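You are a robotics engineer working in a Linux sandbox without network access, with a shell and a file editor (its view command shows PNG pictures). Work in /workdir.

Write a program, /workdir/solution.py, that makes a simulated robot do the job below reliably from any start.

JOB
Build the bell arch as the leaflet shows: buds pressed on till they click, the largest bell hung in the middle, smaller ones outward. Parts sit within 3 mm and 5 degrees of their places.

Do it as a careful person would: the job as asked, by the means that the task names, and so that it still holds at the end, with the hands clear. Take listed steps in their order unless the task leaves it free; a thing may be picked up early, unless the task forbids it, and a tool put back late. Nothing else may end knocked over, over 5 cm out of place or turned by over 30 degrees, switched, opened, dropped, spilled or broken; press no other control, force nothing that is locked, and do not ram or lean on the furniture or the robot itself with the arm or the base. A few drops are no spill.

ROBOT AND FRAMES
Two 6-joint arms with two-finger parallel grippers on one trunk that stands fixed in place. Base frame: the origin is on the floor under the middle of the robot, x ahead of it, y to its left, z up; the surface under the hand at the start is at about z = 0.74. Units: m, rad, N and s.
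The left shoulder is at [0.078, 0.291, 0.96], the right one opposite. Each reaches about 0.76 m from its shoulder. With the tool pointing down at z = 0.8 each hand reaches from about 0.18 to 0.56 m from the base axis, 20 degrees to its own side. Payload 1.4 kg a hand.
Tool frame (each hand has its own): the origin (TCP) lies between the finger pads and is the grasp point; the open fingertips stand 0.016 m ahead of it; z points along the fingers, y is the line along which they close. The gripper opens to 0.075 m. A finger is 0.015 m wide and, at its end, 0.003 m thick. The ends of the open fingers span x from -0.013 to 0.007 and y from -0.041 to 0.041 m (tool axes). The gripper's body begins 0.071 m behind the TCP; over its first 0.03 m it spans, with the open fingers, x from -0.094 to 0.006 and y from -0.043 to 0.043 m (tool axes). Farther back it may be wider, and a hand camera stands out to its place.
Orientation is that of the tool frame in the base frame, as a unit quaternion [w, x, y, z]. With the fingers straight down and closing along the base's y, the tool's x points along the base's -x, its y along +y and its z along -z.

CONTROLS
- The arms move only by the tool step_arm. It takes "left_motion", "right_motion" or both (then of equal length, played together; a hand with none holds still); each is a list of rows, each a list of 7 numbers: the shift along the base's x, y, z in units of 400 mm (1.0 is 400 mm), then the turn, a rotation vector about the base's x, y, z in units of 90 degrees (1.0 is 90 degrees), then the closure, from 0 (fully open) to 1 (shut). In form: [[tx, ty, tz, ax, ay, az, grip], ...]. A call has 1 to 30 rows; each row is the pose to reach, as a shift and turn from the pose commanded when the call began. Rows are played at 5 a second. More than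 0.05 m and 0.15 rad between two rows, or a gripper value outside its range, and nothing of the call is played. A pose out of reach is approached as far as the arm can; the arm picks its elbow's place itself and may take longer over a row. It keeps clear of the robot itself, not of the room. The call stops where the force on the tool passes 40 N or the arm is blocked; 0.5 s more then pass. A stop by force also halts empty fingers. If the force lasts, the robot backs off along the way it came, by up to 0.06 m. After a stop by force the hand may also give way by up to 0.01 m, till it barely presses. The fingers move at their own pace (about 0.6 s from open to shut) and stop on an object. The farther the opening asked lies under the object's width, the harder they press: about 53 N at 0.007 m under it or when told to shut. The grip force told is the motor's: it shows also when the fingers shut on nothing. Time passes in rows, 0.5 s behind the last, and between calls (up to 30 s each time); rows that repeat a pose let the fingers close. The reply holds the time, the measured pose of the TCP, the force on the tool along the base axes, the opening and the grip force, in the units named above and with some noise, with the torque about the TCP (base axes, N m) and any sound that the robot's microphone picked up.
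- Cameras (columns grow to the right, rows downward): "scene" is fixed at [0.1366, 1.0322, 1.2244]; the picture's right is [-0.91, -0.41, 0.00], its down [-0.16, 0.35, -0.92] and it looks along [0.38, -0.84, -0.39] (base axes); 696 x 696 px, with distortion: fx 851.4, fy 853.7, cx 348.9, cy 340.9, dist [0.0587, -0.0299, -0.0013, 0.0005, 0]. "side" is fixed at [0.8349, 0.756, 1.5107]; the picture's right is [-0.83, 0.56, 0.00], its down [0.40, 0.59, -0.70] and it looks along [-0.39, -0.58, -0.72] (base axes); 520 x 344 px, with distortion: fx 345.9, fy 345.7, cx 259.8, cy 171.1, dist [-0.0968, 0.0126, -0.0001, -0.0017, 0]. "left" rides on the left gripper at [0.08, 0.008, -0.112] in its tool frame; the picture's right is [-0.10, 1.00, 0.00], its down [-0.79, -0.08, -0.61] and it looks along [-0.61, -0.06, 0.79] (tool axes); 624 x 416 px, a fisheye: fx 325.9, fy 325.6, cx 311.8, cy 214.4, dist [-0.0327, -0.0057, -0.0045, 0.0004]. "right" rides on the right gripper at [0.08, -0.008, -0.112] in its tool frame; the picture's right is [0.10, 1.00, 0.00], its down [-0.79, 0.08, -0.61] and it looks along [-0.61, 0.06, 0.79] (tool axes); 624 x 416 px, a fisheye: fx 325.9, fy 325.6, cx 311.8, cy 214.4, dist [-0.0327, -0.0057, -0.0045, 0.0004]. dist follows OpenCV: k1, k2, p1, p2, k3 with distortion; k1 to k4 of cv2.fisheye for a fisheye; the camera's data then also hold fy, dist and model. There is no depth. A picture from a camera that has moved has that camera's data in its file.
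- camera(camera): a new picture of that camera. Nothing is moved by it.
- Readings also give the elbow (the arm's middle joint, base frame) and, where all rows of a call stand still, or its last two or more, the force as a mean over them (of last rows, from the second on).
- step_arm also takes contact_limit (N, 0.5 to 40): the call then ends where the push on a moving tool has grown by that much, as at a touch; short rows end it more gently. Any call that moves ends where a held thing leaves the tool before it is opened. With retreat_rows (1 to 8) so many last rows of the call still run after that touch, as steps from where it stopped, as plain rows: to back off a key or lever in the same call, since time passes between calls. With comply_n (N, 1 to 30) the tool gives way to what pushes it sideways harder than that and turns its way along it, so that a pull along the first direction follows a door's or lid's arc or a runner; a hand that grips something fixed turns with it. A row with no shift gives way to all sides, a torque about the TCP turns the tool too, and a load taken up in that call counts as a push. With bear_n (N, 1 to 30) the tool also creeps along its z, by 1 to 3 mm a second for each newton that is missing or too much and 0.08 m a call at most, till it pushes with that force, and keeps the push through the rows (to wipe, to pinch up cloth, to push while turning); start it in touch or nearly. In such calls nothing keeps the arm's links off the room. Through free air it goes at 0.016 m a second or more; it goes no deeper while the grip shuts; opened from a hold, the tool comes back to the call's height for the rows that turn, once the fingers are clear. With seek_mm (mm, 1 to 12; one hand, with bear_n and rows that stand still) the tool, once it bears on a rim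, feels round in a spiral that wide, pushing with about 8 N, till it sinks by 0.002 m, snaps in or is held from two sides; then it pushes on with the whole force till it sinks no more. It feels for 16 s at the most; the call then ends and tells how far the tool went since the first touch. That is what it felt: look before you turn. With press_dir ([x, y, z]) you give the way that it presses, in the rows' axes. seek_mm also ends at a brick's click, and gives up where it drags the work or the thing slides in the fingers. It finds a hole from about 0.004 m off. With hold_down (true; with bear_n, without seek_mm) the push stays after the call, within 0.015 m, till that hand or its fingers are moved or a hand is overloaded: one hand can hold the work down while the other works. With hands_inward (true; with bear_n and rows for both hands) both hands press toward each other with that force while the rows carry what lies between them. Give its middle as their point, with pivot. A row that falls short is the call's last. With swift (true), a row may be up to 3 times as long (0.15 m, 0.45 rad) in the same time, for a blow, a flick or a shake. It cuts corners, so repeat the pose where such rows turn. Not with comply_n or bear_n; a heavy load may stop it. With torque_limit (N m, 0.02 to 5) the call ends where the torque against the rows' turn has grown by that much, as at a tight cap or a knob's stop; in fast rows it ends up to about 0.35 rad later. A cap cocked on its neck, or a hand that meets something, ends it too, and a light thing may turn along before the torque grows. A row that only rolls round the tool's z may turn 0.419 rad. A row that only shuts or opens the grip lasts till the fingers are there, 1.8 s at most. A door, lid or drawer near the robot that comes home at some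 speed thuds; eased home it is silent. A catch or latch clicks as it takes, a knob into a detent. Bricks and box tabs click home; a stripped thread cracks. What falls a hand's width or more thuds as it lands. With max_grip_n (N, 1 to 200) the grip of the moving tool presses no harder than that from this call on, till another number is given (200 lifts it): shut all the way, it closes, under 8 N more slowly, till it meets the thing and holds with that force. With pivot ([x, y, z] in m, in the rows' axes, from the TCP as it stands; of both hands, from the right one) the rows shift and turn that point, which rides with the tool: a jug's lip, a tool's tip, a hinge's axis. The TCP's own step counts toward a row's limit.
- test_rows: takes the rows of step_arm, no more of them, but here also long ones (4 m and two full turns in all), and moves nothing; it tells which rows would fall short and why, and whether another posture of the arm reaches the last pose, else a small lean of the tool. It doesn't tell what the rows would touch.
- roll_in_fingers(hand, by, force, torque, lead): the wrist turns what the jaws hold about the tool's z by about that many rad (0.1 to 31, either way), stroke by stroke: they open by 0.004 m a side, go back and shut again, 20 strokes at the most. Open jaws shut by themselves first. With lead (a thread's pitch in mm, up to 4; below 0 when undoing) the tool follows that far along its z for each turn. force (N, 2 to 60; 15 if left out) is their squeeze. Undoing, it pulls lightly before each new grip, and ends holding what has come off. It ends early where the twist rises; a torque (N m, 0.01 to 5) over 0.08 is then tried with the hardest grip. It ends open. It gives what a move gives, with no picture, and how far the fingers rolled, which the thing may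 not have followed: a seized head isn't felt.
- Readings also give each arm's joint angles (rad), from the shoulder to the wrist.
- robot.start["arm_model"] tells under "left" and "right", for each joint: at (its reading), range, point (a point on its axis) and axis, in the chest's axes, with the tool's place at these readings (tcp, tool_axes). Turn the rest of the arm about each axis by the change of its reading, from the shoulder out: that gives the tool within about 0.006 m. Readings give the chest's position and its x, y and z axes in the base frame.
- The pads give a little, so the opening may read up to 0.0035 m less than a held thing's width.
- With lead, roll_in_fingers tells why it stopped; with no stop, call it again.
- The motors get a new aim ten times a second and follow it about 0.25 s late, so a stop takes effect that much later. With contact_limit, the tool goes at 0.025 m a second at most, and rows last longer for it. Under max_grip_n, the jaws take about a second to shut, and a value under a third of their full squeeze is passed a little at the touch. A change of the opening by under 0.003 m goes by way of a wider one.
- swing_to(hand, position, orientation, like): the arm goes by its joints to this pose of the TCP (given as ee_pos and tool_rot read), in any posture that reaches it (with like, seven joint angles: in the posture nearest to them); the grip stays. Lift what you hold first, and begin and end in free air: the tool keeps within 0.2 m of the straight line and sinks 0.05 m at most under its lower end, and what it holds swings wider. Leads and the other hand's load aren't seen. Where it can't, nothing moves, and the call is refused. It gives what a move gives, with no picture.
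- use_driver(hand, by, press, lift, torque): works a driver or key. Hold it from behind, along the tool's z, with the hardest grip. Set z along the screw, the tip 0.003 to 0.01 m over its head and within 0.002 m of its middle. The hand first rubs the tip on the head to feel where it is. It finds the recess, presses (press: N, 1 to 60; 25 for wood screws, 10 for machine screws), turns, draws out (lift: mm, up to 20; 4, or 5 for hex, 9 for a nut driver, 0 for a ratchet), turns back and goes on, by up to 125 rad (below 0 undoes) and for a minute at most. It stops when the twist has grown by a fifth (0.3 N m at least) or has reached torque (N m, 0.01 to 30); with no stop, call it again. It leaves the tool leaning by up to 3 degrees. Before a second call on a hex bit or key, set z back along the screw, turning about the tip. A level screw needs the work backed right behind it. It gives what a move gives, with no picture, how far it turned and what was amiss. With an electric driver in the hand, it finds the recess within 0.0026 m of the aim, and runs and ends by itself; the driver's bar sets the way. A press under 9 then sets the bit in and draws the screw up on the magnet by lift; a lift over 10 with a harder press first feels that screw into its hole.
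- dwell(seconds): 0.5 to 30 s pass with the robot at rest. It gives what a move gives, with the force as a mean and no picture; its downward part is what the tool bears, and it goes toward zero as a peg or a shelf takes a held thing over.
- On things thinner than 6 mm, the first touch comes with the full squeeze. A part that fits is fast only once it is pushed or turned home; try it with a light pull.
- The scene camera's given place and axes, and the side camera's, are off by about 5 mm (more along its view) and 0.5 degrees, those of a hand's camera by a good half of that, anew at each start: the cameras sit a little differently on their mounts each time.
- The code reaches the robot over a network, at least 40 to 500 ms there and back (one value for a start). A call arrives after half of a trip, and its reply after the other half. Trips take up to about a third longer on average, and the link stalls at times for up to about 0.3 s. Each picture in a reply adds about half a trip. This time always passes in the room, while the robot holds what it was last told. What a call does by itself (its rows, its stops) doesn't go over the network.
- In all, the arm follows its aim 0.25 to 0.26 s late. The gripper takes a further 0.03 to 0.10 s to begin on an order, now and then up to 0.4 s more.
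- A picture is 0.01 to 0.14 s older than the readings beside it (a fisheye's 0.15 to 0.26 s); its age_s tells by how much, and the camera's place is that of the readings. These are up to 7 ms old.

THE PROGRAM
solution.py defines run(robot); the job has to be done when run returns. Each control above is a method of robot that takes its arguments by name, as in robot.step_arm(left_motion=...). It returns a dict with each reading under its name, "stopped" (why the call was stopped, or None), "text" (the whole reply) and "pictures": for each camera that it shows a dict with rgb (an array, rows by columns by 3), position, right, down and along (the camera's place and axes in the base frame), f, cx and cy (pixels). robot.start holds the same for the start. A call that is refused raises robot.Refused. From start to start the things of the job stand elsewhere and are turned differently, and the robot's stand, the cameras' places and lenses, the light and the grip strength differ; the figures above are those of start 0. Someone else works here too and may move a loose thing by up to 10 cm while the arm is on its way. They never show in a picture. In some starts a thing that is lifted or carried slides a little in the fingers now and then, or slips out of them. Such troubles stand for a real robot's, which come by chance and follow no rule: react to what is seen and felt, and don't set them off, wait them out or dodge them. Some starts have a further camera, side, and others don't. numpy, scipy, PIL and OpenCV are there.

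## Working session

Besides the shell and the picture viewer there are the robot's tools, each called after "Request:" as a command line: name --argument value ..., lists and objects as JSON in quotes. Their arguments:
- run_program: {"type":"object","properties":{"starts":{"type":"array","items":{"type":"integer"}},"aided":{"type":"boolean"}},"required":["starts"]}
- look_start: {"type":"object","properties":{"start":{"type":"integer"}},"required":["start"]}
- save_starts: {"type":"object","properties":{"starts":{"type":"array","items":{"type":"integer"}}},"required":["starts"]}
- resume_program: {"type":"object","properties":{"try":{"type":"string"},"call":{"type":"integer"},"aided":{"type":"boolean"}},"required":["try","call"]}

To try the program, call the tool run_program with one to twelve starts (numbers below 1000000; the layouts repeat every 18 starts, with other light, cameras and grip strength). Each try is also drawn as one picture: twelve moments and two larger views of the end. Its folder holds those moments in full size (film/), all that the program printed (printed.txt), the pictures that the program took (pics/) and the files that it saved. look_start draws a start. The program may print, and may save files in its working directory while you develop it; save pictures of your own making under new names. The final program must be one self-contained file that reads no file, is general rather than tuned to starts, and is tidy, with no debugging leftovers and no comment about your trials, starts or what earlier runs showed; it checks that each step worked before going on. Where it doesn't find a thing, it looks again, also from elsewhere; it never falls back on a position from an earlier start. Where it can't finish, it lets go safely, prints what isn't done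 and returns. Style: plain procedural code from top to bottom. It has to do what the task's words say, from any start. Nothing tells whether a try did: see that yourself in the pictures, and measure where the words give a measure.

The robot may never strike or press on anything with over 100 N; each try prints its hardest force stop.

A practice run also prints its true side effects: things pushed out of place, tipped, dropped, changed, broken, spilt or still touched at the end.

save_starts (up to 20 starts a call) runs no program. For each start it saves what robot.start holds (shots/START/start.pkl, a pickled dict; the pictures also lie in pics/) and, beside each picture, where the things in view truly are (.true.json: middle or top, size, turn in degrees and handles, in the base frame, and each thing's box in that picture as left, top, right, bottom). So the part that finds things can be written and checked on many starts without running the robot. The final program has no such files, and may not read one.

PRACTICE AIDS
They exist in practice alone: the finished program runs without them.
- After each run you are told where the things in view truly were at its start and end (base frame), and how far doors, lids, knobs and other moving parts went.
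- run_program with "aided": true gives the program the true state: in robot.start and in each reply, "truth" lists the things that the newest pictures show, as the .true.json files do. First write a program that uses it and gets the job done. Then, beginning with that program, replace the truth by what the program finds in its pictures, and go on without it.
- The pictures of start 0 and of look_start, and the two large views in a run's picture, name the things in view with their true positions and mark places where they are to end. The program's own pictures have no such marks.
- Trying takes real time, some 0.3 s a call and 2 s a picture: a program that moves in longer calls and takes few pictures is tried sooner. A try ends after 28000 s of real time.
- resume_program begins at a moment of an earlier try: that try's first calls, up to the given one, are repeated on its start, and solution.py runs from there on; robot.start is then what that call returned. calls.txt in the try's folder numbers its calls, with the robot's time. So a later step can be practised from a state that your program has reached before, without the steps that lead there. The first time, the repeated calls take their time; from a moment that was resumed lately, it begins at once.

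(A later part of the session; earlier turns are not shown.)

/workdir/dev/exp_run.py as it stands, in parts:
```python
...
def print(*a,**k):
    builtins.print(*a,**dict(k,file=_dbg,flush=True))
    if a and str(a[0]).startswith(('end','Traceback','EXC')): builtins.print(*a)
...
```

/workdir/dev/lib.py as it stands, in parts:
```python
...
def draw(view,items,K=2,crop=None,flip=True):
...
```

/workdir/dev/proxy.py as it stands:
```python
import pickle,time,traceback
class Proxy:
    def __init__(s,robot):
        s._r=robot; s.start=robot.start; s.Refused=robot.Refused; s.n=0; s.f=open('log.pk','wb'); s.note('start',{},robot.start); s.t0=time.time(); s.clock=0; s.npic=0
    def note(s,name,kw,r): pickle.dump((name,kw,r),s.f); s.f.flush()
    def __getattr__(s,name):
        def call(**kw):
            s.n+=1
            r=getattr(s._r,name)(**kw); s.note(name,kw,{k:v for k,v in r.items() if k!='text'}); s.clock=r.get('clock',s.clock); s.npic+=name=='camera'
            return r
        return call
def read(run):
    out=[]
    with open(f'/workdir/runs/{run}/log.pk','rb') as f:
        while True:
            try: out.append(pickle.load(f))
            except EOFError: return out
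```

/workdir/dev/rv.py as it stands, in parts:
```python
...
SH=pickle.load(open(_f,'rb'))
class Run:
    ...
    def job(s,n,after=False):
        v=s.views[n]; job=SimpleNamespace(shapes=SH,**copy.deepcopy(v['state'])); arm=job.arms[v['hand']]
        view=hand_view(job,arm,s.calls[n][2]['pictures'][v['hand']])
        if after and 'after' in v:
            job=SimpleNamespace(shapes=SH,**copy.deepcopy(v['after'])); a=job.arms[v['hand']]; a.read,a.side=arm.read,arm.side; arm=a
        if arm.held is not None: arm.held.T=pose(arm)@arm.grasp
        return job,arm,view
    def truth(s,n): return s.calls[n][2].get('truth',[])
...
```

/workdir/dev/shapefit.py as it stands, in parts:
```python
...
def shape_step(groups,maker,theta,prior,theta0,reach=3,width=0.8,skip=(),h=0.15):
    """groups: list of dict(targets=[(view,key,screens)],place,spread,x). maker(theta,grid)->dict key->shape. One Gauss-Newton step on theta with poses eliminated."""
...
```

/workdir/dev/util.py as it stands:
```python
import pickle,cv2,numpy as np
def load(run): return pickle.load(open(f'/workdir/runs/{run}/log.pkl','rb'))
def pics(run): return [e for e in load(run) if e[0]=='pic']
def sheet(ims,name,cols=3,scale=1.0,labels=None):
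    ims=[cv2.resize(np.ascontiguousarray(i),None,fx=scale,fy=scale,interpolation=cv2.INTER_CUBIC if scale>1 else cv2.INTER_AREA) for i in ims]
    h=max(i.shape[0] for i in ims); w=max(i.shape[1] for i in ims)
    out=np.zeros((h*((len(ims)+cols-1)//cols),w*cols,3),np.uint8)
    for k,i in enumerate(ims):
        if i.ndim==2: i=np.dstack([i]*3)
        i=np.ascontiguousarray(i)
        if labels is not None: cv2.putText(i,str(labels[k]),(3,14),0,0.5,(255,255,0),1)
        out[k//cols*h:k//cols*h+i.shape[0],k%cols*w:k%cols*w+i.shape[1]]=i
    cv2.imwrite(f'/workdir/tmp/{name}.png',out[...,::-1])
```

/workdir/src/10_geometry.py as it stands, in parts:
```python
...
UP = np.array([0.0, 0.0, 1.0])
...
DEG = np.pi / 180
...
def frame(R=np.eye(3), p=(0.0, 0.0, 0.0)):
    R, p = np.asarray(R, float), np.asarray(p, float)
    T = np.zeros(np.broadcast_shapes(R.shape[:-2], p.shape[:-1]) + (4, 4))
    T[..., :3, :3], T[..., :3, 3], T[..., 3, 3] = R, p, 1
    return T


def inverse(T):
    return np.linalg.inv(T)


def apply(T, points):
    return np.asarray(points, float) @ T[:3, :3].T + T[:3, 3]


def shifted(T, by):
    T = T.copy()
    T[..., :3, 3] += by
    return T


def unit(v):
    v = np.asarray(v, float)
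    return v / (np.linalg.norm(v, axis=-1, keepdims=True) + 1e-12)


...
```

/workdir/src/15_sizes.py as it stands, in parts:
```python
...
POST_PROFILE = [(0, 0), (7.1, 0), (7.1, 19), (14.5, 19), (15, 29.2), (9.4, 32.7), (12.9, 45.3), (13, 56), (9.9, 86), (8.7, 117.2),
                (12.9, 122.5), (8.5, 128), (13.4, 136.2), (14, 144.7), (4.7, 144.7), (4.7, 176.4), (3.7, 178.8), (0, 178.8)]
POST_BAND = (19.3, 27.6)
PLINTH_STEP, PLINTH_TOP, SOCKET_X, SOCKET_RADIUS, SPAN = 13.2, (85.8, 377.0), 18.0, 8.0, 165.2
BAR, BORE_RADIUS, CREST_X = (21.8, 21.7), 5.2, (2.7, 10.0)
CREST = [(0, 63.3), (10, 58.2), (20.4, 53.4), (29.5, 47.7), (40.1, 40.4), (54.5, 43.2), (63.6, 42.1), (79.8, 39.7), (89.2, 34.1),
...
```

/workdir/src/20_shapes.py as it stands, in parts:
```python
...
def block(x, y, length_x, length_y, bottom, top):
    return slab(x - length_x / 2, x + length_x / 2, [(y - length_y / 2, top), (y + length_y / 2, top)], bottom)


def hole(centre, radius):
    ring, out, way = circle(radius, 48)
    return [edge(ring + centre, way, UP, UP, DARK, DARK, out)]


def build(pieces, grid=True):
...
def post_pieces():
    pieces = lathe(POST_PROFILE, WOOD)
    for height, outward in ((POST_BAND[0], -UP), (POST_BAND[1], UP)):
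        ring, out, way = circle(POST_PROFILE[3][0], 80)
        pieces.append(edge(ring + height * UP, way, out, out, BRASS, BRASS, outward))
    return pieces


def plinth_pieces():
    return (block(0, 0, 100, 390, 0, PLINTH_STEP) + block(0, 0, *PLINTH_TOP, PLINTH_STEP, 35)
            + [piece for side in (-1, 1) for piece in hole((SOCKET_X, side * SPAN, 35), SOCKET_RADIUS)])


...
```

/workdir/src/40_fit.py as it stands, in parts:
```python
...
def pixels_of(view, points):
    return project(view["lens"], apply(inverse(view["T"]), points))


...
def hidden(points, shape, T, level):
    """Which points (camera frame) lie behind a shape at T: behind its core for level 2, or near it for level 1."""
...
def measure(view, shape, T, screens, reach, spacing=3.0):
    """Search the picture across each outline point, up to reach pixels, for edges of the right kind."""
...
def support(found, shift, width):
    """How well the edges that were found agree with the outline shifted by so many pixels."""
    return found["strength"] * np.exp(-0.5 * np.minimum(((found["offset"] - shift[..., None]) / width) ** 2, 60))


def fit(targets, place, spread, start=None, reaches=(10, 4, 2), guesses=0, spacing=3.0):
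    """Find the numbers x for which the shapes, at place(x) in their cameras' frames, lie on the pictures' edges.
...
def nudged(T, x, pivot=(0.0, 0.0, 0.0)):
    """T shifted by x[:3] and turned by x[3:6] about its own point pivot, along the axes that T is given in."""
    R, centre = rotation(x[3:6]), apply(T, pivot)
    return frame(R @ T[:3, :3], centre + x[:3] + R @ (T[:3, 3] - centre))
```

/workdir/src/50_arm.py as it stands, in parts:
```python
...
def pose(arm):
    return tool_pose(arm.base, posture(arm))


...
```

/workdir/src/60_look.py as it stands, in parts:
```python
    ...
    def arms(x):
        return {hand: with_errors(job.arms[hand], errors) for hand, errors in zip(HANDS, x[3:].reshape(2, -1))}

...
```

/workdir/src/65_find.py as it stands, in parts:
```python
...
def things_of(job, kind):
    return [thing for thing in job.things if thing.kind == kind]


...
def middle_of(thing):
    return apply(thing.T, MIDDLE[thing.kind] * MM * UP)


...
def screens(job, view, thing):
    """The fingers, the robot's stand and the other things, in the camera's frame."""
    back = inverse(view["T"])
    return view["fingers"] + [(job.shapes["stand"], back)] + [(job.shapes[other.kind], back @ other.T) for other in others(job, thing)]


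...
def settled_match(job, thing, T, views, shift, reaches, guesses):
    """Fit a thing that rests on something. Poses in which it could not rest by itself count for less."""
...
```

View /workdir/tmp/a.png

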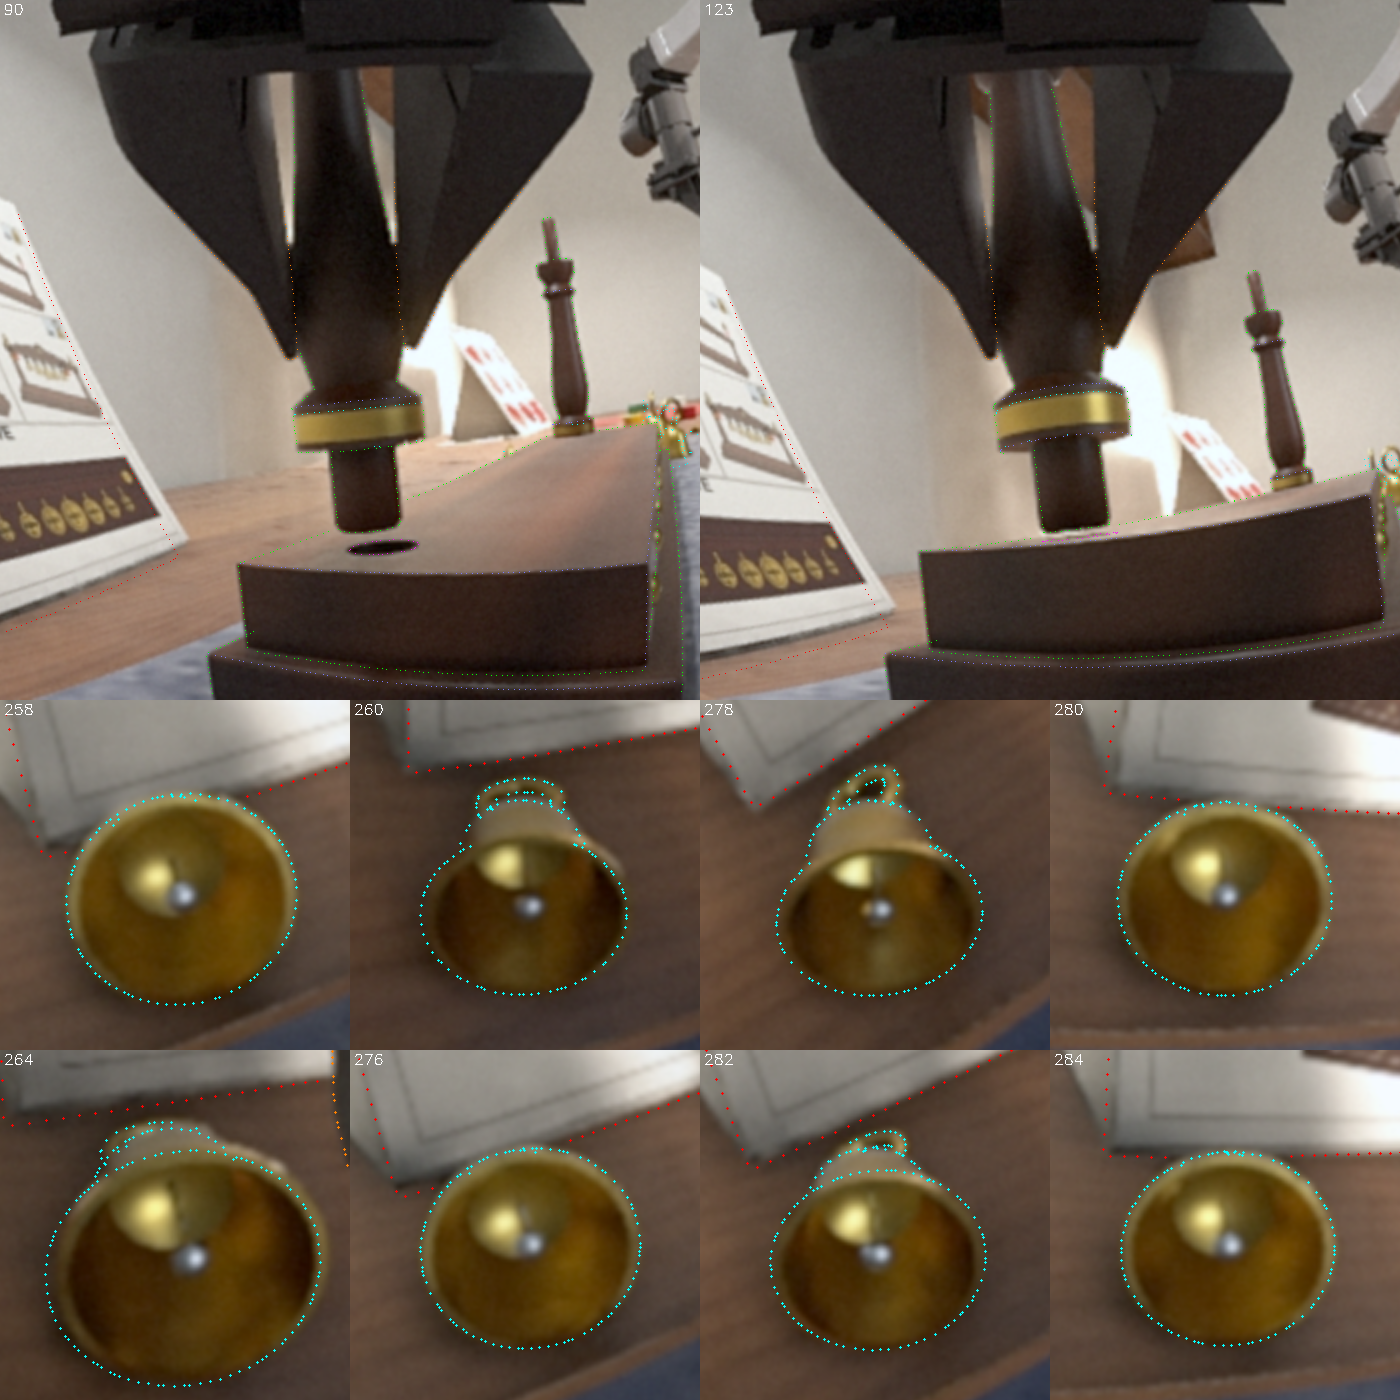

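```bash
cd /workdir/dev && cat shapefit.py t44.py; cat > t54.py <<'E'
from rv import *
def rel(run,a,b,kind):
    R=Run(run); out=[]; g0=None
    for n in R.views:
        if a<=n<=b and R.views[n]['by'][-1] in('line_up','do_move'):
            v=R.views[n]; job=SimpleNamespace(**v['after']); arm=job.arms[v['hand']]
            if v['by'][-1]=='do_move': g0=v['state']['arms'][v['hand']].first_grasp; print(' grasp shift',(apply(arm.grasp,(0,0,.02))-apply(g0,(0,0,.02)))*1000); continue
            j0,a0,view=R.job(n)
            tr=R.truth(n); pl=[t for t in tr if 'plinth' in t['name']]; hs=[t for t in tr if kind in t['name']]
            if not pl or not hs: continue
            T=arm.held.T; mid=apply(T,(0,0,.0894)); h=min(hs,key=lambda t:np.linalg.norm(t['centre']-mid)); P=things_of(job,'plinth')[0].T
            w=unit((T-view['T'])[:3,3]*[1,1,0]); B=np.array([w,np.cross(UP,w),UP])
            sock=min((apply(P,(.018,s*.1652,.035)) for s in(1,-1)),key=lambda p:np.linalg.norm(p-mid))
            out.append((n,B@(mid-h['centre'])*1000,B@(apply(pose(a0)@g0,(0,0,.0894))-h['centre'])*1000,B@(apply(P,(0,0,.0175))-pl[0]['centre'])*1000,h['tilt'],np.arccos(T[2,2])/DEG,(view['T'][2,3]-.793)*1000,np.linalg.norm(view['T'][:3,3]-sock)*1000))
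    for o in out[:2]+out[2::max(len(out)//3,1)]: print(run,o[0],'post',o[1].round(1),'prior',o[2].round(1),'plinth',o[3].round(1),'tilt',o[4],np.round(o[5:],1))
    return R
R=rel('009_start3',70,249,'post');R=rel('009_start3',249,420,'post'); rel('009_start3',442,517,'post'); rel('009_start11',99,166,'post'); rel('009_start0',138,300,'post')
print(R.truth(90)[:2])
E
python t54.py
```

```text
from lib import *
from scipy.spatial import cKDTree
def shape_step(groups,maker,theta,prior,theta0,reach=3,width=0.8,skip=(),h=0.15):
    """groups: list of dict(targets=[(view,key,screens)],place,spread,x). maker(theta,grid)->dict key->shape. One Gauss-Newton step on theta with poses eliminated."""
    S=maker(theta,True); D=[maker(theta+h*e*np.minimum(prior,1),False) for e in np.eye(len(theta))]
    H=np.diag(1/prior**2); g=(theta0-theta)/prior**2; ms=[]
    for G in groups:
        r=fit([(v,S[k],sc) for v,k,sc in G['targets']],G['place'],G['spread'],G['x'],reaches=(reach+2,reach)); G['x']=x=r['x']; G['match']=r['match']; ms.append(r['match'])
        sp=np.array(G['spread']); poses=np.array(G['place'](x)); moves=np.array([G['place'](x+s) for s in np.diag(sp*1e-3)])@inverse(poses)
        tw=np.concatenate([moves[...,:3,3],moves[...,[2,0,1],[1,2,0]]],-1)*1e3
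        A=[];B=[];R=[];W=[]
        for i,(v,k,sc) in enumerate(G['targets']):
            m=measure(v,S[k],poses[i],sc,reach)
            if m is None: continue
            w=support(m,np.zeros(len(m['pixels'])),width); tot=w.sum(1); aim=(w*m['offset']).sum(1)/(tot+1e-30); W.append(tot/(tot+0.15)*~np.isin(m['stuff'],skip)); R.append(aim); A.append(m['slope']@tw[:,i].T)
            back=inverse(poses[i]); P=apply(back,m['points']); Ng=m['slope'][:,:3]@back[:3,:3].T; N=unit(Ng); cols=[]
            for j,d in enumerate(D):
                p2,n2,_=outline(d[k],back[:3,3]); dist,idx=cKDTree(np.c_[p2,n2*0.002]).query(np.c_[P,N*0.002])
                cols.append(((p2[idx]-P)*Ng).sum(1)*(dist<0.0012)/(h*min(prior[j],1)))
            B.append(np.array(cols).T)
        if not A: continue
        A,B,R,W=np.vstack(A),np.vstack(B),np.concatenate(R),np.concatenate(W)
        AA=A.T@(W[:,None]*A)+np.eye(len(x)); AB=A.T@(W[:,None]*B)
        H+=B.T@(W[:,None]*B)-AB.T@np.linalg.solve(AA,AB); g+=B.T@(W*R)-AB.T@np.linalg.solve(AA,A.T@(W*R)-x/sp)
    return theta+np.linalg.solve(H,g),np.mean(ms),np.sqrt(np.diag(np.linalg.inv(H)))
# joint shape refit on the assembled arch
from rv import *
from shapefit import shape_step
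import lib
G=lib.__dict__
names=[]; th0=[]; prior=[]
def P(n,v,p=1.0): names.append(n); th0.append(v); prior.append(p)
P('barw',22,1);P('barh',22,1);P('len',370,.3);P('bore',5.2,.5);P('cx0',2.5,1.5);P('cx1',10,1.5);P('lz',0,.7);P('bz',0,.7)
for i,(y,z) in enumerate(CREST):
    P(f'cz{i}',z,1.2)
    if i: P(f'cy{i}',y,1.5)
P('hz0',14.5);P('hx1',-29);P('hx2',-38.5);P('hz2',9.3);P('hx3',-48);P('hz3',15);P('pitch',43,.3);P('wire',2,.3)
for i in range(3,17): P(f'pr{i}',POST_PROFILE[i][0],.4);P(f'pz{i}',POST_PROFILE[i][1],1.0)
P('sockx',0,.7);P('ptx',85.8,1);P('pty',376,1);P('step',13,1);P('sockr',7.8,.3);P('span',165,.3)
for i in range(2,8): P(f'br{i}',BUD_PROFILE[i][0],.3);P(f'bzz{i}',BUD_PROFILE[i][1],.7)
th0=np.array(th0,float); prior=np.array(prior,float)
def moved(pieces,dx,dz):
    for p in pieces:
        for k in('edges','wires'):
            if k in p: p[k]=p[k].copy(); p[k][:,0]+=dx; p[k][:,2]+=dz
        if 'cones' in p: p['cones']=p['cones'].copy(); p['cones'][:,1]+=dz
    return pieces
def maker(th,grid):
    v=dict(zip(names,th))
    G['BAR']=(v['barw'],v['barh']); G['BORE_RADIUS']=v['bore']; G['CREST_X']=(v['cx0'],v['cx1']); G['SPAN']=v['span']
    G['CREST']=[(v.get(f'cy{i}',0),v[f'cz{i}']) for i in range(13)]
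    G['HOOK']=[(-v['barw']/2,v['hz0']),(v['hx1'],v['hz0']),(v['hx2'],v['hz2']),(v['hx3'],v['hz3'])]; G['HOOK_PITCH']=v['pitch']; G['HOOK_WIRE']=v['wire']
    pp=list(POST_PROFILE); 
    for i in range(3,17): pp[i]=(v[f'pr{i}'],v[f'pz{i}'])
    pp[2]=(pp[2][0],pp[3][1]); pp[14]=(pp[14][0],pp[13][1]); pp[17]=(0,pp[16][1]); G['POST_PROFILE']=pp
    G['PLINTH_TOP']=(v['ptx'],v['pty']); G['PLINTH_STEP']=v['step']; G['SOCKET_RADIUS']=v['sockr']; G['SOCKET_X']=18+v['sockx']
    bp=list(BUD_PROFILE)
    for i in range(2,8): bp[i]=(v[f'br{i}'],v[f'bzz{i}'])
    bp[1]=(bp[2][0],0); bp[8]=(0,bp[7][1])
    S=dict(lintel=build(moved(lintel_pieces(),0,v['lz']),grid),post=build(post_pieces(),grid),plinth=build(moved(plinth_pieces(),-v['sockx'],0),grid),bud=build(moved(lathe(bp,BRASS),0,v['bz']),grid))
    S['freelintel']=build(lintel_pieces(),grid); S['freebud']=build(lathe(bp,BRASS),grid); S['freepost']=S['post']
    return S
groups=[]
for run in ('008_start9','008_start10','008_start15'):
    R=Run(run); last=None
    for n,v in R.views.items():
        if 'after' not in v or v['by'][-1] not in('line_up','put_in','take','do_move','set_down'): continue
        job,arm,view=R.job(n,True)
        if any(t.placed for t in job.things if t.kind in BELLS): break
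        view={k:view[k] for k in('lens','T','rgb','stuff','usable','fingers')}
        back=inverse(view['T']); pl=things_of(job,'plinth')[0]; parts=[(pl,pl.T)]
        for t in job.things:
            if t.placed: parts.append((t,in_socket(pl.T,t.slot) if t.kind=='post' else pl.T@frame(p=(.018,t.slot*.165,.1607+.022*(t.kind=='bud')))))
        if v['by'][-1] in('line_up','put_in'):
            if last is not None and np.linalg.norm(last-view['T'][:3,3])<.012: continue
            last=view['T'][:3,3]
            def place(x,parts=parts,back=back,c=frame(p=apply(pose(arm),TCP))):
                D=nudged(c,x)@inverse(c)
                return [back@D@T@frame(p=(x[6+2*i],x[7+2*i],0)) for i,(t,T) in enumerate(parts)]
            groups.append(dict(targets=[(view,t.kind,screens(job,view,t)) for t,T in parts],place=place,spread=[.002]*3+[.006]*3+[1e-5]*2+[.0004]*(2*len(parts)-2),x=None,n=(run,n)))
        t=arm.held
        if v['by'][-1]=='take': t=min((t for t in job.things if not t.placed and t.kind!='leaflet'),key=lambda t:np.linalg.norm(middle_of(t)-pose(arm)[:3,3]))
        if t is not None and t.kind in('lintel','bud','post'):
            free=v['by'][-1]!='take'; T=t.T if free else flat_frame(*t.T[:3,3],yaw_of(t.T))
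            groups.append(dict(targets=[(view,'free'+t.kind,screens(job,view,t))],place=lambda x,T=T,back=back:[back@nudged(T,x)],spread=[.002]*3+([.04]*3 if free else [.004,.004,.02]),x=None,n=(run,n,t.kind)))
    del R
print(len(groups),flush=True)
th=th0.copy()
for it in range(4):
    th,m,sd=shape_step(groups,maker,th,prior,th0,reach=3,width=1.0 if it<2 else .8); print(it,round(m,3),flush=True)
print(*[f'{n} {a:.1f}>{b:.2f}' for n,a,b,s in zip(names,th0,th,sd) if abs(a-b)>.12],sep=' | ')
pickle.dump((names,th),open('../tmp/t44.pkl','wb'))
 grasp shift [ 1.66 -0.31  0.42]
009_start3 86 post [-2.2 -3.   5.2] prior [-1.6 -3.2  6.8] plinth [ 1.2 -2.5  5. ] tilt 1 [  0.3  54.3 160.8]
009_start3 90 post [-0.3 -3.4  6.2] prior [ 0.3 -3.6  7.9] plinth [ 3.1 -4.7  5.5] tilt 1 [  0.5  36.7 155.7]
009_start3 101 post [-0.4 -3.4  6.2] prior [-3.6 -4.2  8. ] plinth [ 3.3 -4.1  6.2] tilt 6 [  6.   34.3 151.8]
009_start3 144 post [-1.1 -4.3  7.3] prior [-6.4 -5.7  8. ] plinth [ 1.8 -4.5  6.7] tilt 1 [  1.8   7.1 141.8]
009_start3 195 post [-1.6 -1.8  8. ] prior [-10.6  -3.5   8.5] plinth [ 0.9 -1.4  7.4] tilt 1 [  1.3   1.4 139. ]
 grasp shift [ 3.34 -0.33  0.59]
009_start3 264 post [ 2.1 -3.6  4.4] prior [ 2.  -3.6  7.7] plinth [ 3.6 -4.6  4.3] tilt 1 [  1.3  56.3 164.9]
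009_start3 269 post [ 2.4 -3.9  4.5] prior [ 2.1 -3.8  7.9] plinth [ 3.5 -5.4  3.8] tilt 3 [  1.2  30.5 152.5]
009_start3 279 post [ 2.  -3.3  5. ] prior [ 1.  -3.4  8.4] plinth [ 3.9 -5.2  4.3] tilt 1 [  1.4  35.3 152.5]
009_start3 338 post [ 0.  -4.2  4.9] prior [-1.7 -5.1  7.9] plinth [ 5.2 -6.4  4.9] tilt 0 [  0.6  20.8 148.4]
009_start3 378 post [ 0.7 -3.6  4.5] prior [-5.3 -4.8  7.2] plinth [ 3.4 -5.4  5.4] tilt 0 [  0.4   7.9 139.2]
 grasp shift [-0.08  0.43 -0.65]
009_start3 455 post [-2.6 -2.3  5.9] prior [-1.4 -2.   5.5] plinth [ 0.5 -2.5  5.4] tilt 1 [  1.2  74.1 168.8]
009_start3 459 post [-2.4 -3.3  6.2] prior [-1.2 -3.1  5.8] plinth [ 0.3 -4.6  5.3] tilt 1 [  0.8  56.6 157.2]
009_start3 469 post [-1.6 -3.5  6.8] prior [-3.4 -3.6  6.3] plinth [ 1.2 -4.3  6.3] tilt 4 [  3.9  49.5 155.8]
009_start3 489 post [-1.8 -3.7  7.3] prior [-8.1 -4.5  6.4] plinth [ 1.2 -5.1  7.2] tilt 5 [  4.4  32.9 147.2]
009_start3 504 post [-2.2 -1.2  8.4] prior [-9.7 -2.1  6.9] plinth [ 1.  -1.6  8.6] tilt 1 [  1.   25.8 144.5]
 grasp shift [ 0.85 -0.52 -0.16]
009_start11 113 post [-2.7  0.9  5.2] prior [-1.6  0.5  5.7] plinth [-0.9  2.3  5.9] tilt 2 [  1.9  59.2 149.7]
009_start11 117 post [-1.6  3.   6.5] prior [-0.4  2.6  7. ] plinth [0.1 5.6 6.8] tilt 0 [  0.8  40.1 144. ]
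009_start11 119 post [-1.6  2.9  5.2] prior [-0.5  2.5  5.8] plinth [0.1 4.9 5.8] tilt 1 [  0.5  40.8 141.3]
009_start11 136 post [-3.   0.6  6.8] prior [-2.6  0.3  7.3] plinth [-0.4  2.   6.5] tilt 0 [  0.6  41.5 139.8]
009_start11 155 post [-2.2  2.   6.8] prior [-1.9  1.7  7.3] plinth [-0.3  3.4  6.1] tilt 1 [  0.9  43.9 142.1]
 grasp shift [-0.03 -0.46  0.59]
009_start0 151 post [-1.7  3.4  3.7] prior [-1.3  3.4  3.8] plinth [1.7 4.2 3.9] tilt 1 [  0.9  60.7 159.5]
009_start0 154 post [-2.4  2.4  4.8] prior [-2.   2.4  4.9] plinth [1.3 3.6 4.6] tilt 0 [  0.4  38.5 150.7]
009_start0 165 post [-0.3  3.8  5.2] prior [-0.1  3.8  5.3] plinth [2.6 5.2 6. ] tilt 1 [  0.8  34.4 150.7]
009_start0 210 post [-1.1  2.7  6.8] prior [-2.1  3.   6.8] plinth [2.3 3.8 7. ] tilt 2 [  1.9  29.1 148.4]
009_start0 246 post [-1.6  3.5  4.9] prior [-2.8  3.9  4.9] plinth [2.3 4.5 5.2] tilt 1 [  1.3  33.3 147.2]
[{'name': 'rosewood plinth', 'centre': [0.383, 0.059, 0.775], 'size': [0.39, 0.1, 0.035], 'yaw': -91.0, 'tilt': 0, 'foot_top_z': [0.758, 0.793]}, {'name': 'turned post', 'centre': [0.408, 0.224, 0.887], 'size': [0.03, 0.029, 0.179], 'yaw': -16.0, 'tilt': 1, 'foot_top_z': [0.797, 0.977]}]
```

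```bash
cd /workdir/dev && cat > t55.py <<'E'
# shape refit of post+plinth, anchored on truth (relative position)
from rv import *
from shapefit import shape_step
import lib
G=lib.__dict__
names=[]; th0=[]; prior=[]
def P(n,v,p=1.0): names.append(n); th0.append(v); prior.append(p)
for i in range(1,17): P(f'pr{i}',POST_PROFILE[i][0],.5);P(f'pz{i}',POST_PROFILE[i][1],1.0)
P('b0',POST_BAND[0]);P('b1',POST_BAND[1])
P('sockx',SOCKET_X,.7);P('ptx',PLINTH_TOP[0],1.5);P('pty',PLINTH_TOP[1],2);P('step',PLINTH_STEP,1);P('sockr',8,.4);P('span',SPAN,.5);P('bx',100,1);P('by',390,1);P('h',35,.5)
th0=np.array(th0,float); prior=np.array(prior,float)
def maker(th,grid):
    v=dict(zip(names,th)); pp=list(POST_PROFILE)
    for i in range(1,17): pp[i]=(v[f'pr{i}'],v[f'pz{i}'])
    pp[0]=(0,pp[1][1]); pp[2]=(pp[1][0],pp[3][1]); pp[14]=(pp[14][0],pp[13][1]); pp[17]=(0,pp[16][1]); G['POST_PROFILE']=pp; G['POST_BAND']=(v['b0'],v['b1'])
    pl=(block(0,0,v['bx'],v['by'],0,v['step'])+block(0,0,v['ptx'],v['pty'],v['step'],v['h'])+[p for s in(-1,1) for p in hole((v['sockx'],s*v['span'],v['h']),v['sockr'])])
    return dict(post=build(post_pieces(),grid),plinth=build(pl,grid))
groups=[]
for run in ('009_start0','009_start1','009_start3','009_start11','009_start2','008_start9','008_start10','008_start15'):
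    R=Run(run); last=None; k=0
    for n,v in R.views.items():
        if 'after' not in v or v['by'][-1] not in('line_up',): continue
        a=v['state']['arms'][v['hand']]
        if a.held is None or a.held.kind!='post': continue
        job,arm,view=R.job(n,True)
        if arm.held is None: continue
        if last is not None and np.linalg.norm(last-view['T'][:3,3])<.008: continue
        last=view['T'][:3,3]
        view={k:view[k] for k in('lens','T','rgb','stuff','usable','fingers')}
        tr=R.truth(n); pl=[t for t in tr if 'plinth' in t['name']]; hs=[t for t in tr if 'post' in t['name']]
        if not pl or not hs: continue
        post=arm.held; plinth=things_of(job,'plinth')[0]; mid=apply(post.T,(0,0,.0894)); h=min(hs,key=lambda t:np.linalg.norm(t['centre']-mid))
        err=mid-h['centre']; Tp=post.T; Tl=shifted(plinth.T,np.array(pl[0]['centre'])+[0,0,.0005]+err-apply(plinth.T,(0,0,.0175)))
        back=inverse(view['T'])
        def place(x,Tp=Tp,Tl=Tl,back=back,c=frame(p=Tp[:3,3])):
            D=back@nudged(c,x)@inverse(c)
            return [D@nudged(Tp,np.r_[x[6:11],0],(0,0,.0894)),D@nudged(Tl,np.r_[0,0,0,x[11:14]])]
        groups.append(dict(targets=[(view,t.kind,screens(job,view,t)) for t in(post,plinth)],place=place,spread=[.002]*3+[.006]*3+[.0002]*3+[.01]*2+[.002,.002,.005],x=None,n=(run,n),low=view['T'][2,3]<.88))
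    del R
print(len(groups),sum(g['low'] for g in groups),flush=True)
def free_bias(th):
    S=maker(th,True); out=[]
    for g in groups:
        sp=np.array(g['spread']); sp[6:9]=.003
        r=fit([(v,S[k],sc) for v,k,sc in g['targets']],g['place'],sp,g['x'],reaches=(6,4,2,2))
        A,B=g['place'](r['x']); A0,B0=g['place'](np.r_[r['x'][:6],0,0,0,r['x'][9:]])
        T=g['targets'][0][0]['T']; w=unit((T@A)[:3,3]*[1,1,0]-T[:3,3]*[1,1,0]); out.append((g['low'],r['x'][6:9]@w*1e3,r['x'][6:9]@np.cross(UP,w)*1e3,r['x'][8]*1e3,r['match']))
    out=np.array(out); print('bias low',out[out[:,0]==1,1:].mean(0),out[out[:,0]==1,1:].std(0),'high',out[out[:,0]==0,1:].mean(0),out[out[:,0]==0,1:].std(0),flush=True)
th=th0.copy(); free_bias(th)
for it in range(4):
    th,m,sd=shape_step(groups,maker,th,prior,th0,reach=4,width=1.5 if it<2 else .9); print(it,round(m,3),flush=True)
print(*[f'{n} {a:.1f}>{b:.2f}' for n,a,b,s in zip(names,th0,th,sd)],sep=' | '); free_bias(th)
pickle.dump((names,th),open('../tmp/t55.pkl','wb'))
E
time python t55.py
```

```text
46 27
bias low [-2.71  0.1   0.59  0.53] [0.89 1.26 0.64 0.05] high [-0.54 -0.03  0.42  0.62] [0.62 0.85 0.79 0.02]
0 0.556
1 0.595
2 0.601
3 0.605
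pr1 7.1>7.74 | pz1 0.0>-0.23 | pr2 7.1>7.10 | pz2 19.0>19.00 | pr3 14.5>14.66 | pz3 19.0>19.29 | pr4 15.0>14.97 | pz4 29.2>28.89 | pr5 9.4>9.89 | pz5 32.7>33.38 | pr6 12.9>12.91 | pz6 45.3>45.53 | pr7 13.0>13.25 | pz7 56.0>55.69 | pr8 9.9>9.88 | pz8 86.0>88.11 | pr9 8.7>8.74 | pz9 117.2>116.92 | pr10 12.9>12.82 | pz10 122.5>121.60 | pr11 8.5>8.64 | pz11 128.0>127.32 | pr12 13.4>13.47 | pz12 136.2>135.26 | pr13 14.0>13.94 | pz13 144.7>143.92 | pr14 4.7>4.87 | pz14 144.7>144.70 | pr15 4.7>4.71 | pz15 176.4>176.33 | pr16 3.7>3.33 | pz16 178.8>178.14 | b0 19.3>19.34 | b1 27.6>27.49 | sockx 18.0>18.00 | ptx 85.8>85.73 | pty 377.0>374.88 | step 13.2>13.09 | sockr 8.0>8.12 | span 165.2>164.66 | bx 100.0>99.56 | by 390.0>388.62 | h 35.0>34.37
bias low [-0.3  -0.21 -0.04  0.6 ] [0.89 1.11 0.68 0.05] high [-0.16 -0.08  0.12  0.63] [0.7  0.58 0.71 0.03]
real	0m50.037s
user	0m48.158s
sys	0m1.251s
```

```bash
cd /workdir
python - <<'E'
import re
p='src/15_sizes.py'; s=open(p).read()
a=s.index('POST_PROFILE'); b=s.index('BAR, BORE')
s=s[:a]+'''POST_PROFILE = [(0, 0), (7.75, 0), (7.75, 19.3), (14.7, 19.3), (15, 29), (9.9, 33.4), (12.9, 45.5), (13.2, 55.7), (9.9, 88), (8.7, 117),
                (12.8, 122), (8.6, 127.6), (13.4, 135.7), (14, 144.4), (4.8, 144.4), (4.7, 176.4), (3.5, 178.5), (0, 178.5)]
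POST_BAND = (19.4, 27.5)
PLINTH_STEP, PLINTH_TOP, SOCKET_X, SOCKET_RADIUS, SPAN = 13.4, (85.8, 375.6), 18.0, 8.1, 165.0
'''+s[b:]
open(p,'w').write(s)
p='src/20_shapes.py'; s=open(p).read()
s=s.replace('block(0, 0, 100, 390, 0, PLINTH_STEP)','block(0, 0, 99.7, 389.4, 0, PLINTH_STEP)')
open(p,'w').write(s)
E
cd dev; cat > t56.py <<'E'
from rv import *
def outer_match(job, thing, T, view):
    shape, T = job.shapes[thing.kind], inverse(view["T"]) @ T
    found = measure(view, shape, T, screens(job, view, thing), 2)
    if found is None: return 0,0
    outer = ~hidden(2 * (found["points"] + 0.003 * unit(found["slope"][:, :3])), shape, T, 2)
    return support(found, np.zeros(len(outer)), 1.0).max(1)[outer].mean(), outer.mean()
for run,a,b in(('009_start3',600,760),('009_start1',200,700),('009_start11',280,700)):
    R=Run(run); out=[]
    for n,v in R.views.items():
        if a<=n<=b and v['by'][-1]=='take':
            job,arm,view=R.job(n); t=min((t for t in job.things if not t.placed and t.kind!='leaflet'),key=lambda t:np.linalg.norm(middle_of(t)-apply(pose(arm),(0,0,.06))))
            f=settled_match(job,t,t.T,[view],.004,(14,7,4,2),150); o=outer_match(job,t,f['T'],view)
            w=[]
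            for d in((.012,0,0),(0,.02,0),(-.015,.015,0)):
                g=settled_match(job,t,shifted(t.T,d),[view],.004,(14,7,4,2),150); e=np.linalg.norm((g['T']-f['T'])[:3,3])
                if e>.003: w.append(f"{g['match']:.2f}/{outer_match(job,t,g['T'],view)[0]:.2f}")
            print(run[4:],n,t.kind,f"{f['match']:.2f} {o[0]:.2f} sh{o[1]:.1f}",'wrong',*w)
E
python t56.py | awk 'NR%2==1' | head -50
```

```text
start3 622 large 0.62 0.70 sh0.9 wrong 0.10/0.13 0.06/0.10
start3 640 large 0.70 0.73 sh0.9 wrong 0.08/0.07 0.08/0.07
start3 649 large 0.68 0.72 sh0.9 wrong 0.09/0.10 0.07/0.08
start3 677 medium 0.75 0.77 sh1.0 wrong 0.06/0.06 0.10/0.10
start3 700 medium 0.26 0.30 sh0.6 wrong 0.19/0.10 0.04/0.04 0.05/0.05
start3 721 medium 0.32 0.40 sh0.6 wrong 0.14/0.15 0.04/0.06 0.03/0.03
start3 743 medium 0.15 0.13 sh0.6 wrong 0.19/0.18 0.05/0.04 0.02/0.03
start1 221 bud 0.74 0.78 sh0.9 wrong 0.05/0.05 0.22/0.15 0.05/0.05
start1 258 large 0.72 0.72 sh1.0 wrong 0.06/0.05 0.06/0.06
start1 264 large 0.51 0.51 sh0.9 wrong 0.12/0.17 0.07/0.07 0.09/0.08
start1 278 large 0.37 0.46 sh0.9 wrong 0.06/0.06 0.08/0.11
start1 282 large 0.44 0.45 sh0.9 wrong 0.02/0.06 0.11/0.10
start1 286 large 0.44 0.45 sh0.9 wrong 0.01/0.04 0.10/0.10
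start1 290 large 0.50 0.52 sh0.9 wrong 0.06/0.07 0.09/0.10
start1 295 large 0.68 0.68 sh1.0 wrong 0.09/0.08 0.16/0.17
start1 315 large 0.61 0.63 sh1.0 wrong 0.13/0.18 0.15/0.14 0.10/0.09
start1 334 large 0.63 0.64 sh1.0 wrong 0.10/0.13 0.10/0.10 0.11/0.11
start1 359 medium 0.69 0.72 sh1.0 wrong 0.09/0.10
start1 386 medium 0.61 0.66 sh0.9 wrong 0.05/0.05 0.07/0.07
start1 403 medium 0.64 0.68 sh0.9 wrong 0.09/0.08 0.12/0.12
start1 426 small 0.72 0.76 sh1.0 wrong 0.10/0.10 0.11/0.12
start1 451 small 0.63 0.63 sh0.9 wrong 0.09/0.09 0.12/0.18 0.06/0.10
start1 477 small 0.70 0.73 sh0.9 wrong 0.06/0.07
start1 503 tiny 0.75 0.76 sh1.0 wrong 0.10/0.10 0.06/0.07
start1 516 tiny 0.80 0.82 sh1.0 wrong 0.06/0.07 0.08/0.10 0.08/0.06
start1 541 tiny 0.73 0.74 sh1.0 wrong 0.06/0.07 0.07/0.06
start11 302 large 0.55 0.60 sh0.9 wrong 0.09/0.09 0.04/0.04
start11 326 medium 0.74 0.76 sh1.0 wrong 0.08/0.07 0.10/0.11
start11 336 medium 0.55 0.56 sh1.0 wrong 0.08/0.08 0.06/0.05
start11 363 medium 0.77 0.80 sh1.0 wrong 0.07/0.07 0.08/0.08
start11 386 small 0.74 0.76 sh1.0 wrong 0.11/0.10 0.08/0.07
start11 407 small 0.41 0.50 sh0.7 wrong 0.07/0.07 0.11/0.04
start11 416 small 0.40 0.49 sh0.7 wrong 0.18/0.19 0.04/0.03 0.05/0.05
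start11 433 small 0.67 0.70 sh1.0 wrong 0.05/0.05 0.07/0.08
start11 443 small 0.66 0.69 sh0.9 wrong 0.06/0.06 0.07/0.07
start11 453 small 0.34 0.41 sh0.7 wrong 0.13/0.12 0.06/0.04 0.06/0.05
start11 471 small 0.64 0.68 sh0.9 wrong 0.17/0.15 0.07/0.06 0.08/0.08
start11 490 small 0.61 0.64 sh0.9 wrong 0.13/0.12 0.08/0.07
start11 502 small 0.73 0.76 sh0.9 wrong 0.08/0.10 0.07/0.07
start11 534 tiny 0.62 0.66 sh1.0 wrong 0.07/0.07 0.07/0.08
start11 543 tiny 0.52 0.54 sh0.9 wrong 0.06/0.05 0.15/0.12 0.14/0.09
start11 561 tiny 0.78 0.82 sh0.9 wrong 0.08/0.08 0.07/0.07
start11 584 tiny 0.37 0.43 sh0.7 wrong 0.07/0.05 0.06/0.05
start11 602 tiny 0.77 0.81 sh1.0 wrong 0.07/0.08 0.10/0.12
```

```bash
cd /workdir/dev; cat > t57.py <<'E'
from rv import *
R=Run('009_start3'); ims=[]
for n in (700,721,743):
    job,arm,view=R.job(n); t=min((t for t in job.things if not t.placed and t.kind!='leaflet'),key=lambda t:np.linalg.norm(middle_of(t)-apply(pose(arm),(0,0,.06))))
    f=settled_match(job,t,t.T,[view],.004,(14,7,4,2),150); c=pixels_of(view,middle_of(t)); print(middle_of(t),[x for x in R.truth(n) if 'medium' in x['name']],f['T'][:3,3])
    cut=lambda im:im[int(c[1]*3)-165:int(c[1]*3)+165,int(c[0]*3)-165:int(c[0]*3)+165]
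    ims.append(cut(draw(view,[(SH[t.kind],inverse(view['T'])@f['T'],screens(job,view,t))],3,flip=False)))
    ims.append(cut(cv2.resize((view['stuff']*255).astype(np.uint8),None,fx=3,fy=3)))
sheet(ims,'a',4,1)
E
python t57.py
```

```text
[0.2  0.35 0.77] [{'name': 'medium brass bell', 'centre': [0.363, 0.016, 0.905], 'size': [0.036, 0.036, 0.055], 'yaw': 87.0, 'tilt': 1, 'foot_top_z': [0.877, 0.933]}, {'name': 'medium brass bell', 'centre': [0.205, 0.353, 0.786], 'size': [0.036, 0.036, 0.055], 'yaw': -48.0, 'tilt': 0, 'foot_top_z': [0.758, 0.813]}] [0.2  0.35 0.76]
[0.2  0.35 0.77] [{'name': 'medium brass bell', 'centre': [0.363, 0.016, 0.905], 'size': [0.036, 0.036, 0.055], 'yaw': 87.0, 'tilt': 1, 'foot_top_z': [0.877, 0.933]}, {'name': 'medium brass bell', 'centre': [0.205, 0.353, 0.786], 'size': [0.036, 0.036, 0.055], 'yaw': -48.0, 'tilt': 0, 'foot_top_z': [0.758, 0.813]}] [0.2  0.35 0.76]
[0.2  0.36 0.77] [{'name': 'medium brass bell', 'centre': [0.363, 0.016, 0.905], 'size': [0.036, 0.036, 0.055], 'yaw': 87.0, 'tilt': 1, 'foot_top_z': [0.877, 0.933]}, {'name': 'medium brass bell', 'centre': [0.205, 0.353, 0.786], 'size': [0.036, 0.036, 0.055], 'yaw': -48.0, 'tilt': 0, 'foot_top_z': [0.758, 0.813]}] [0.2  0.36 0.76]
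```

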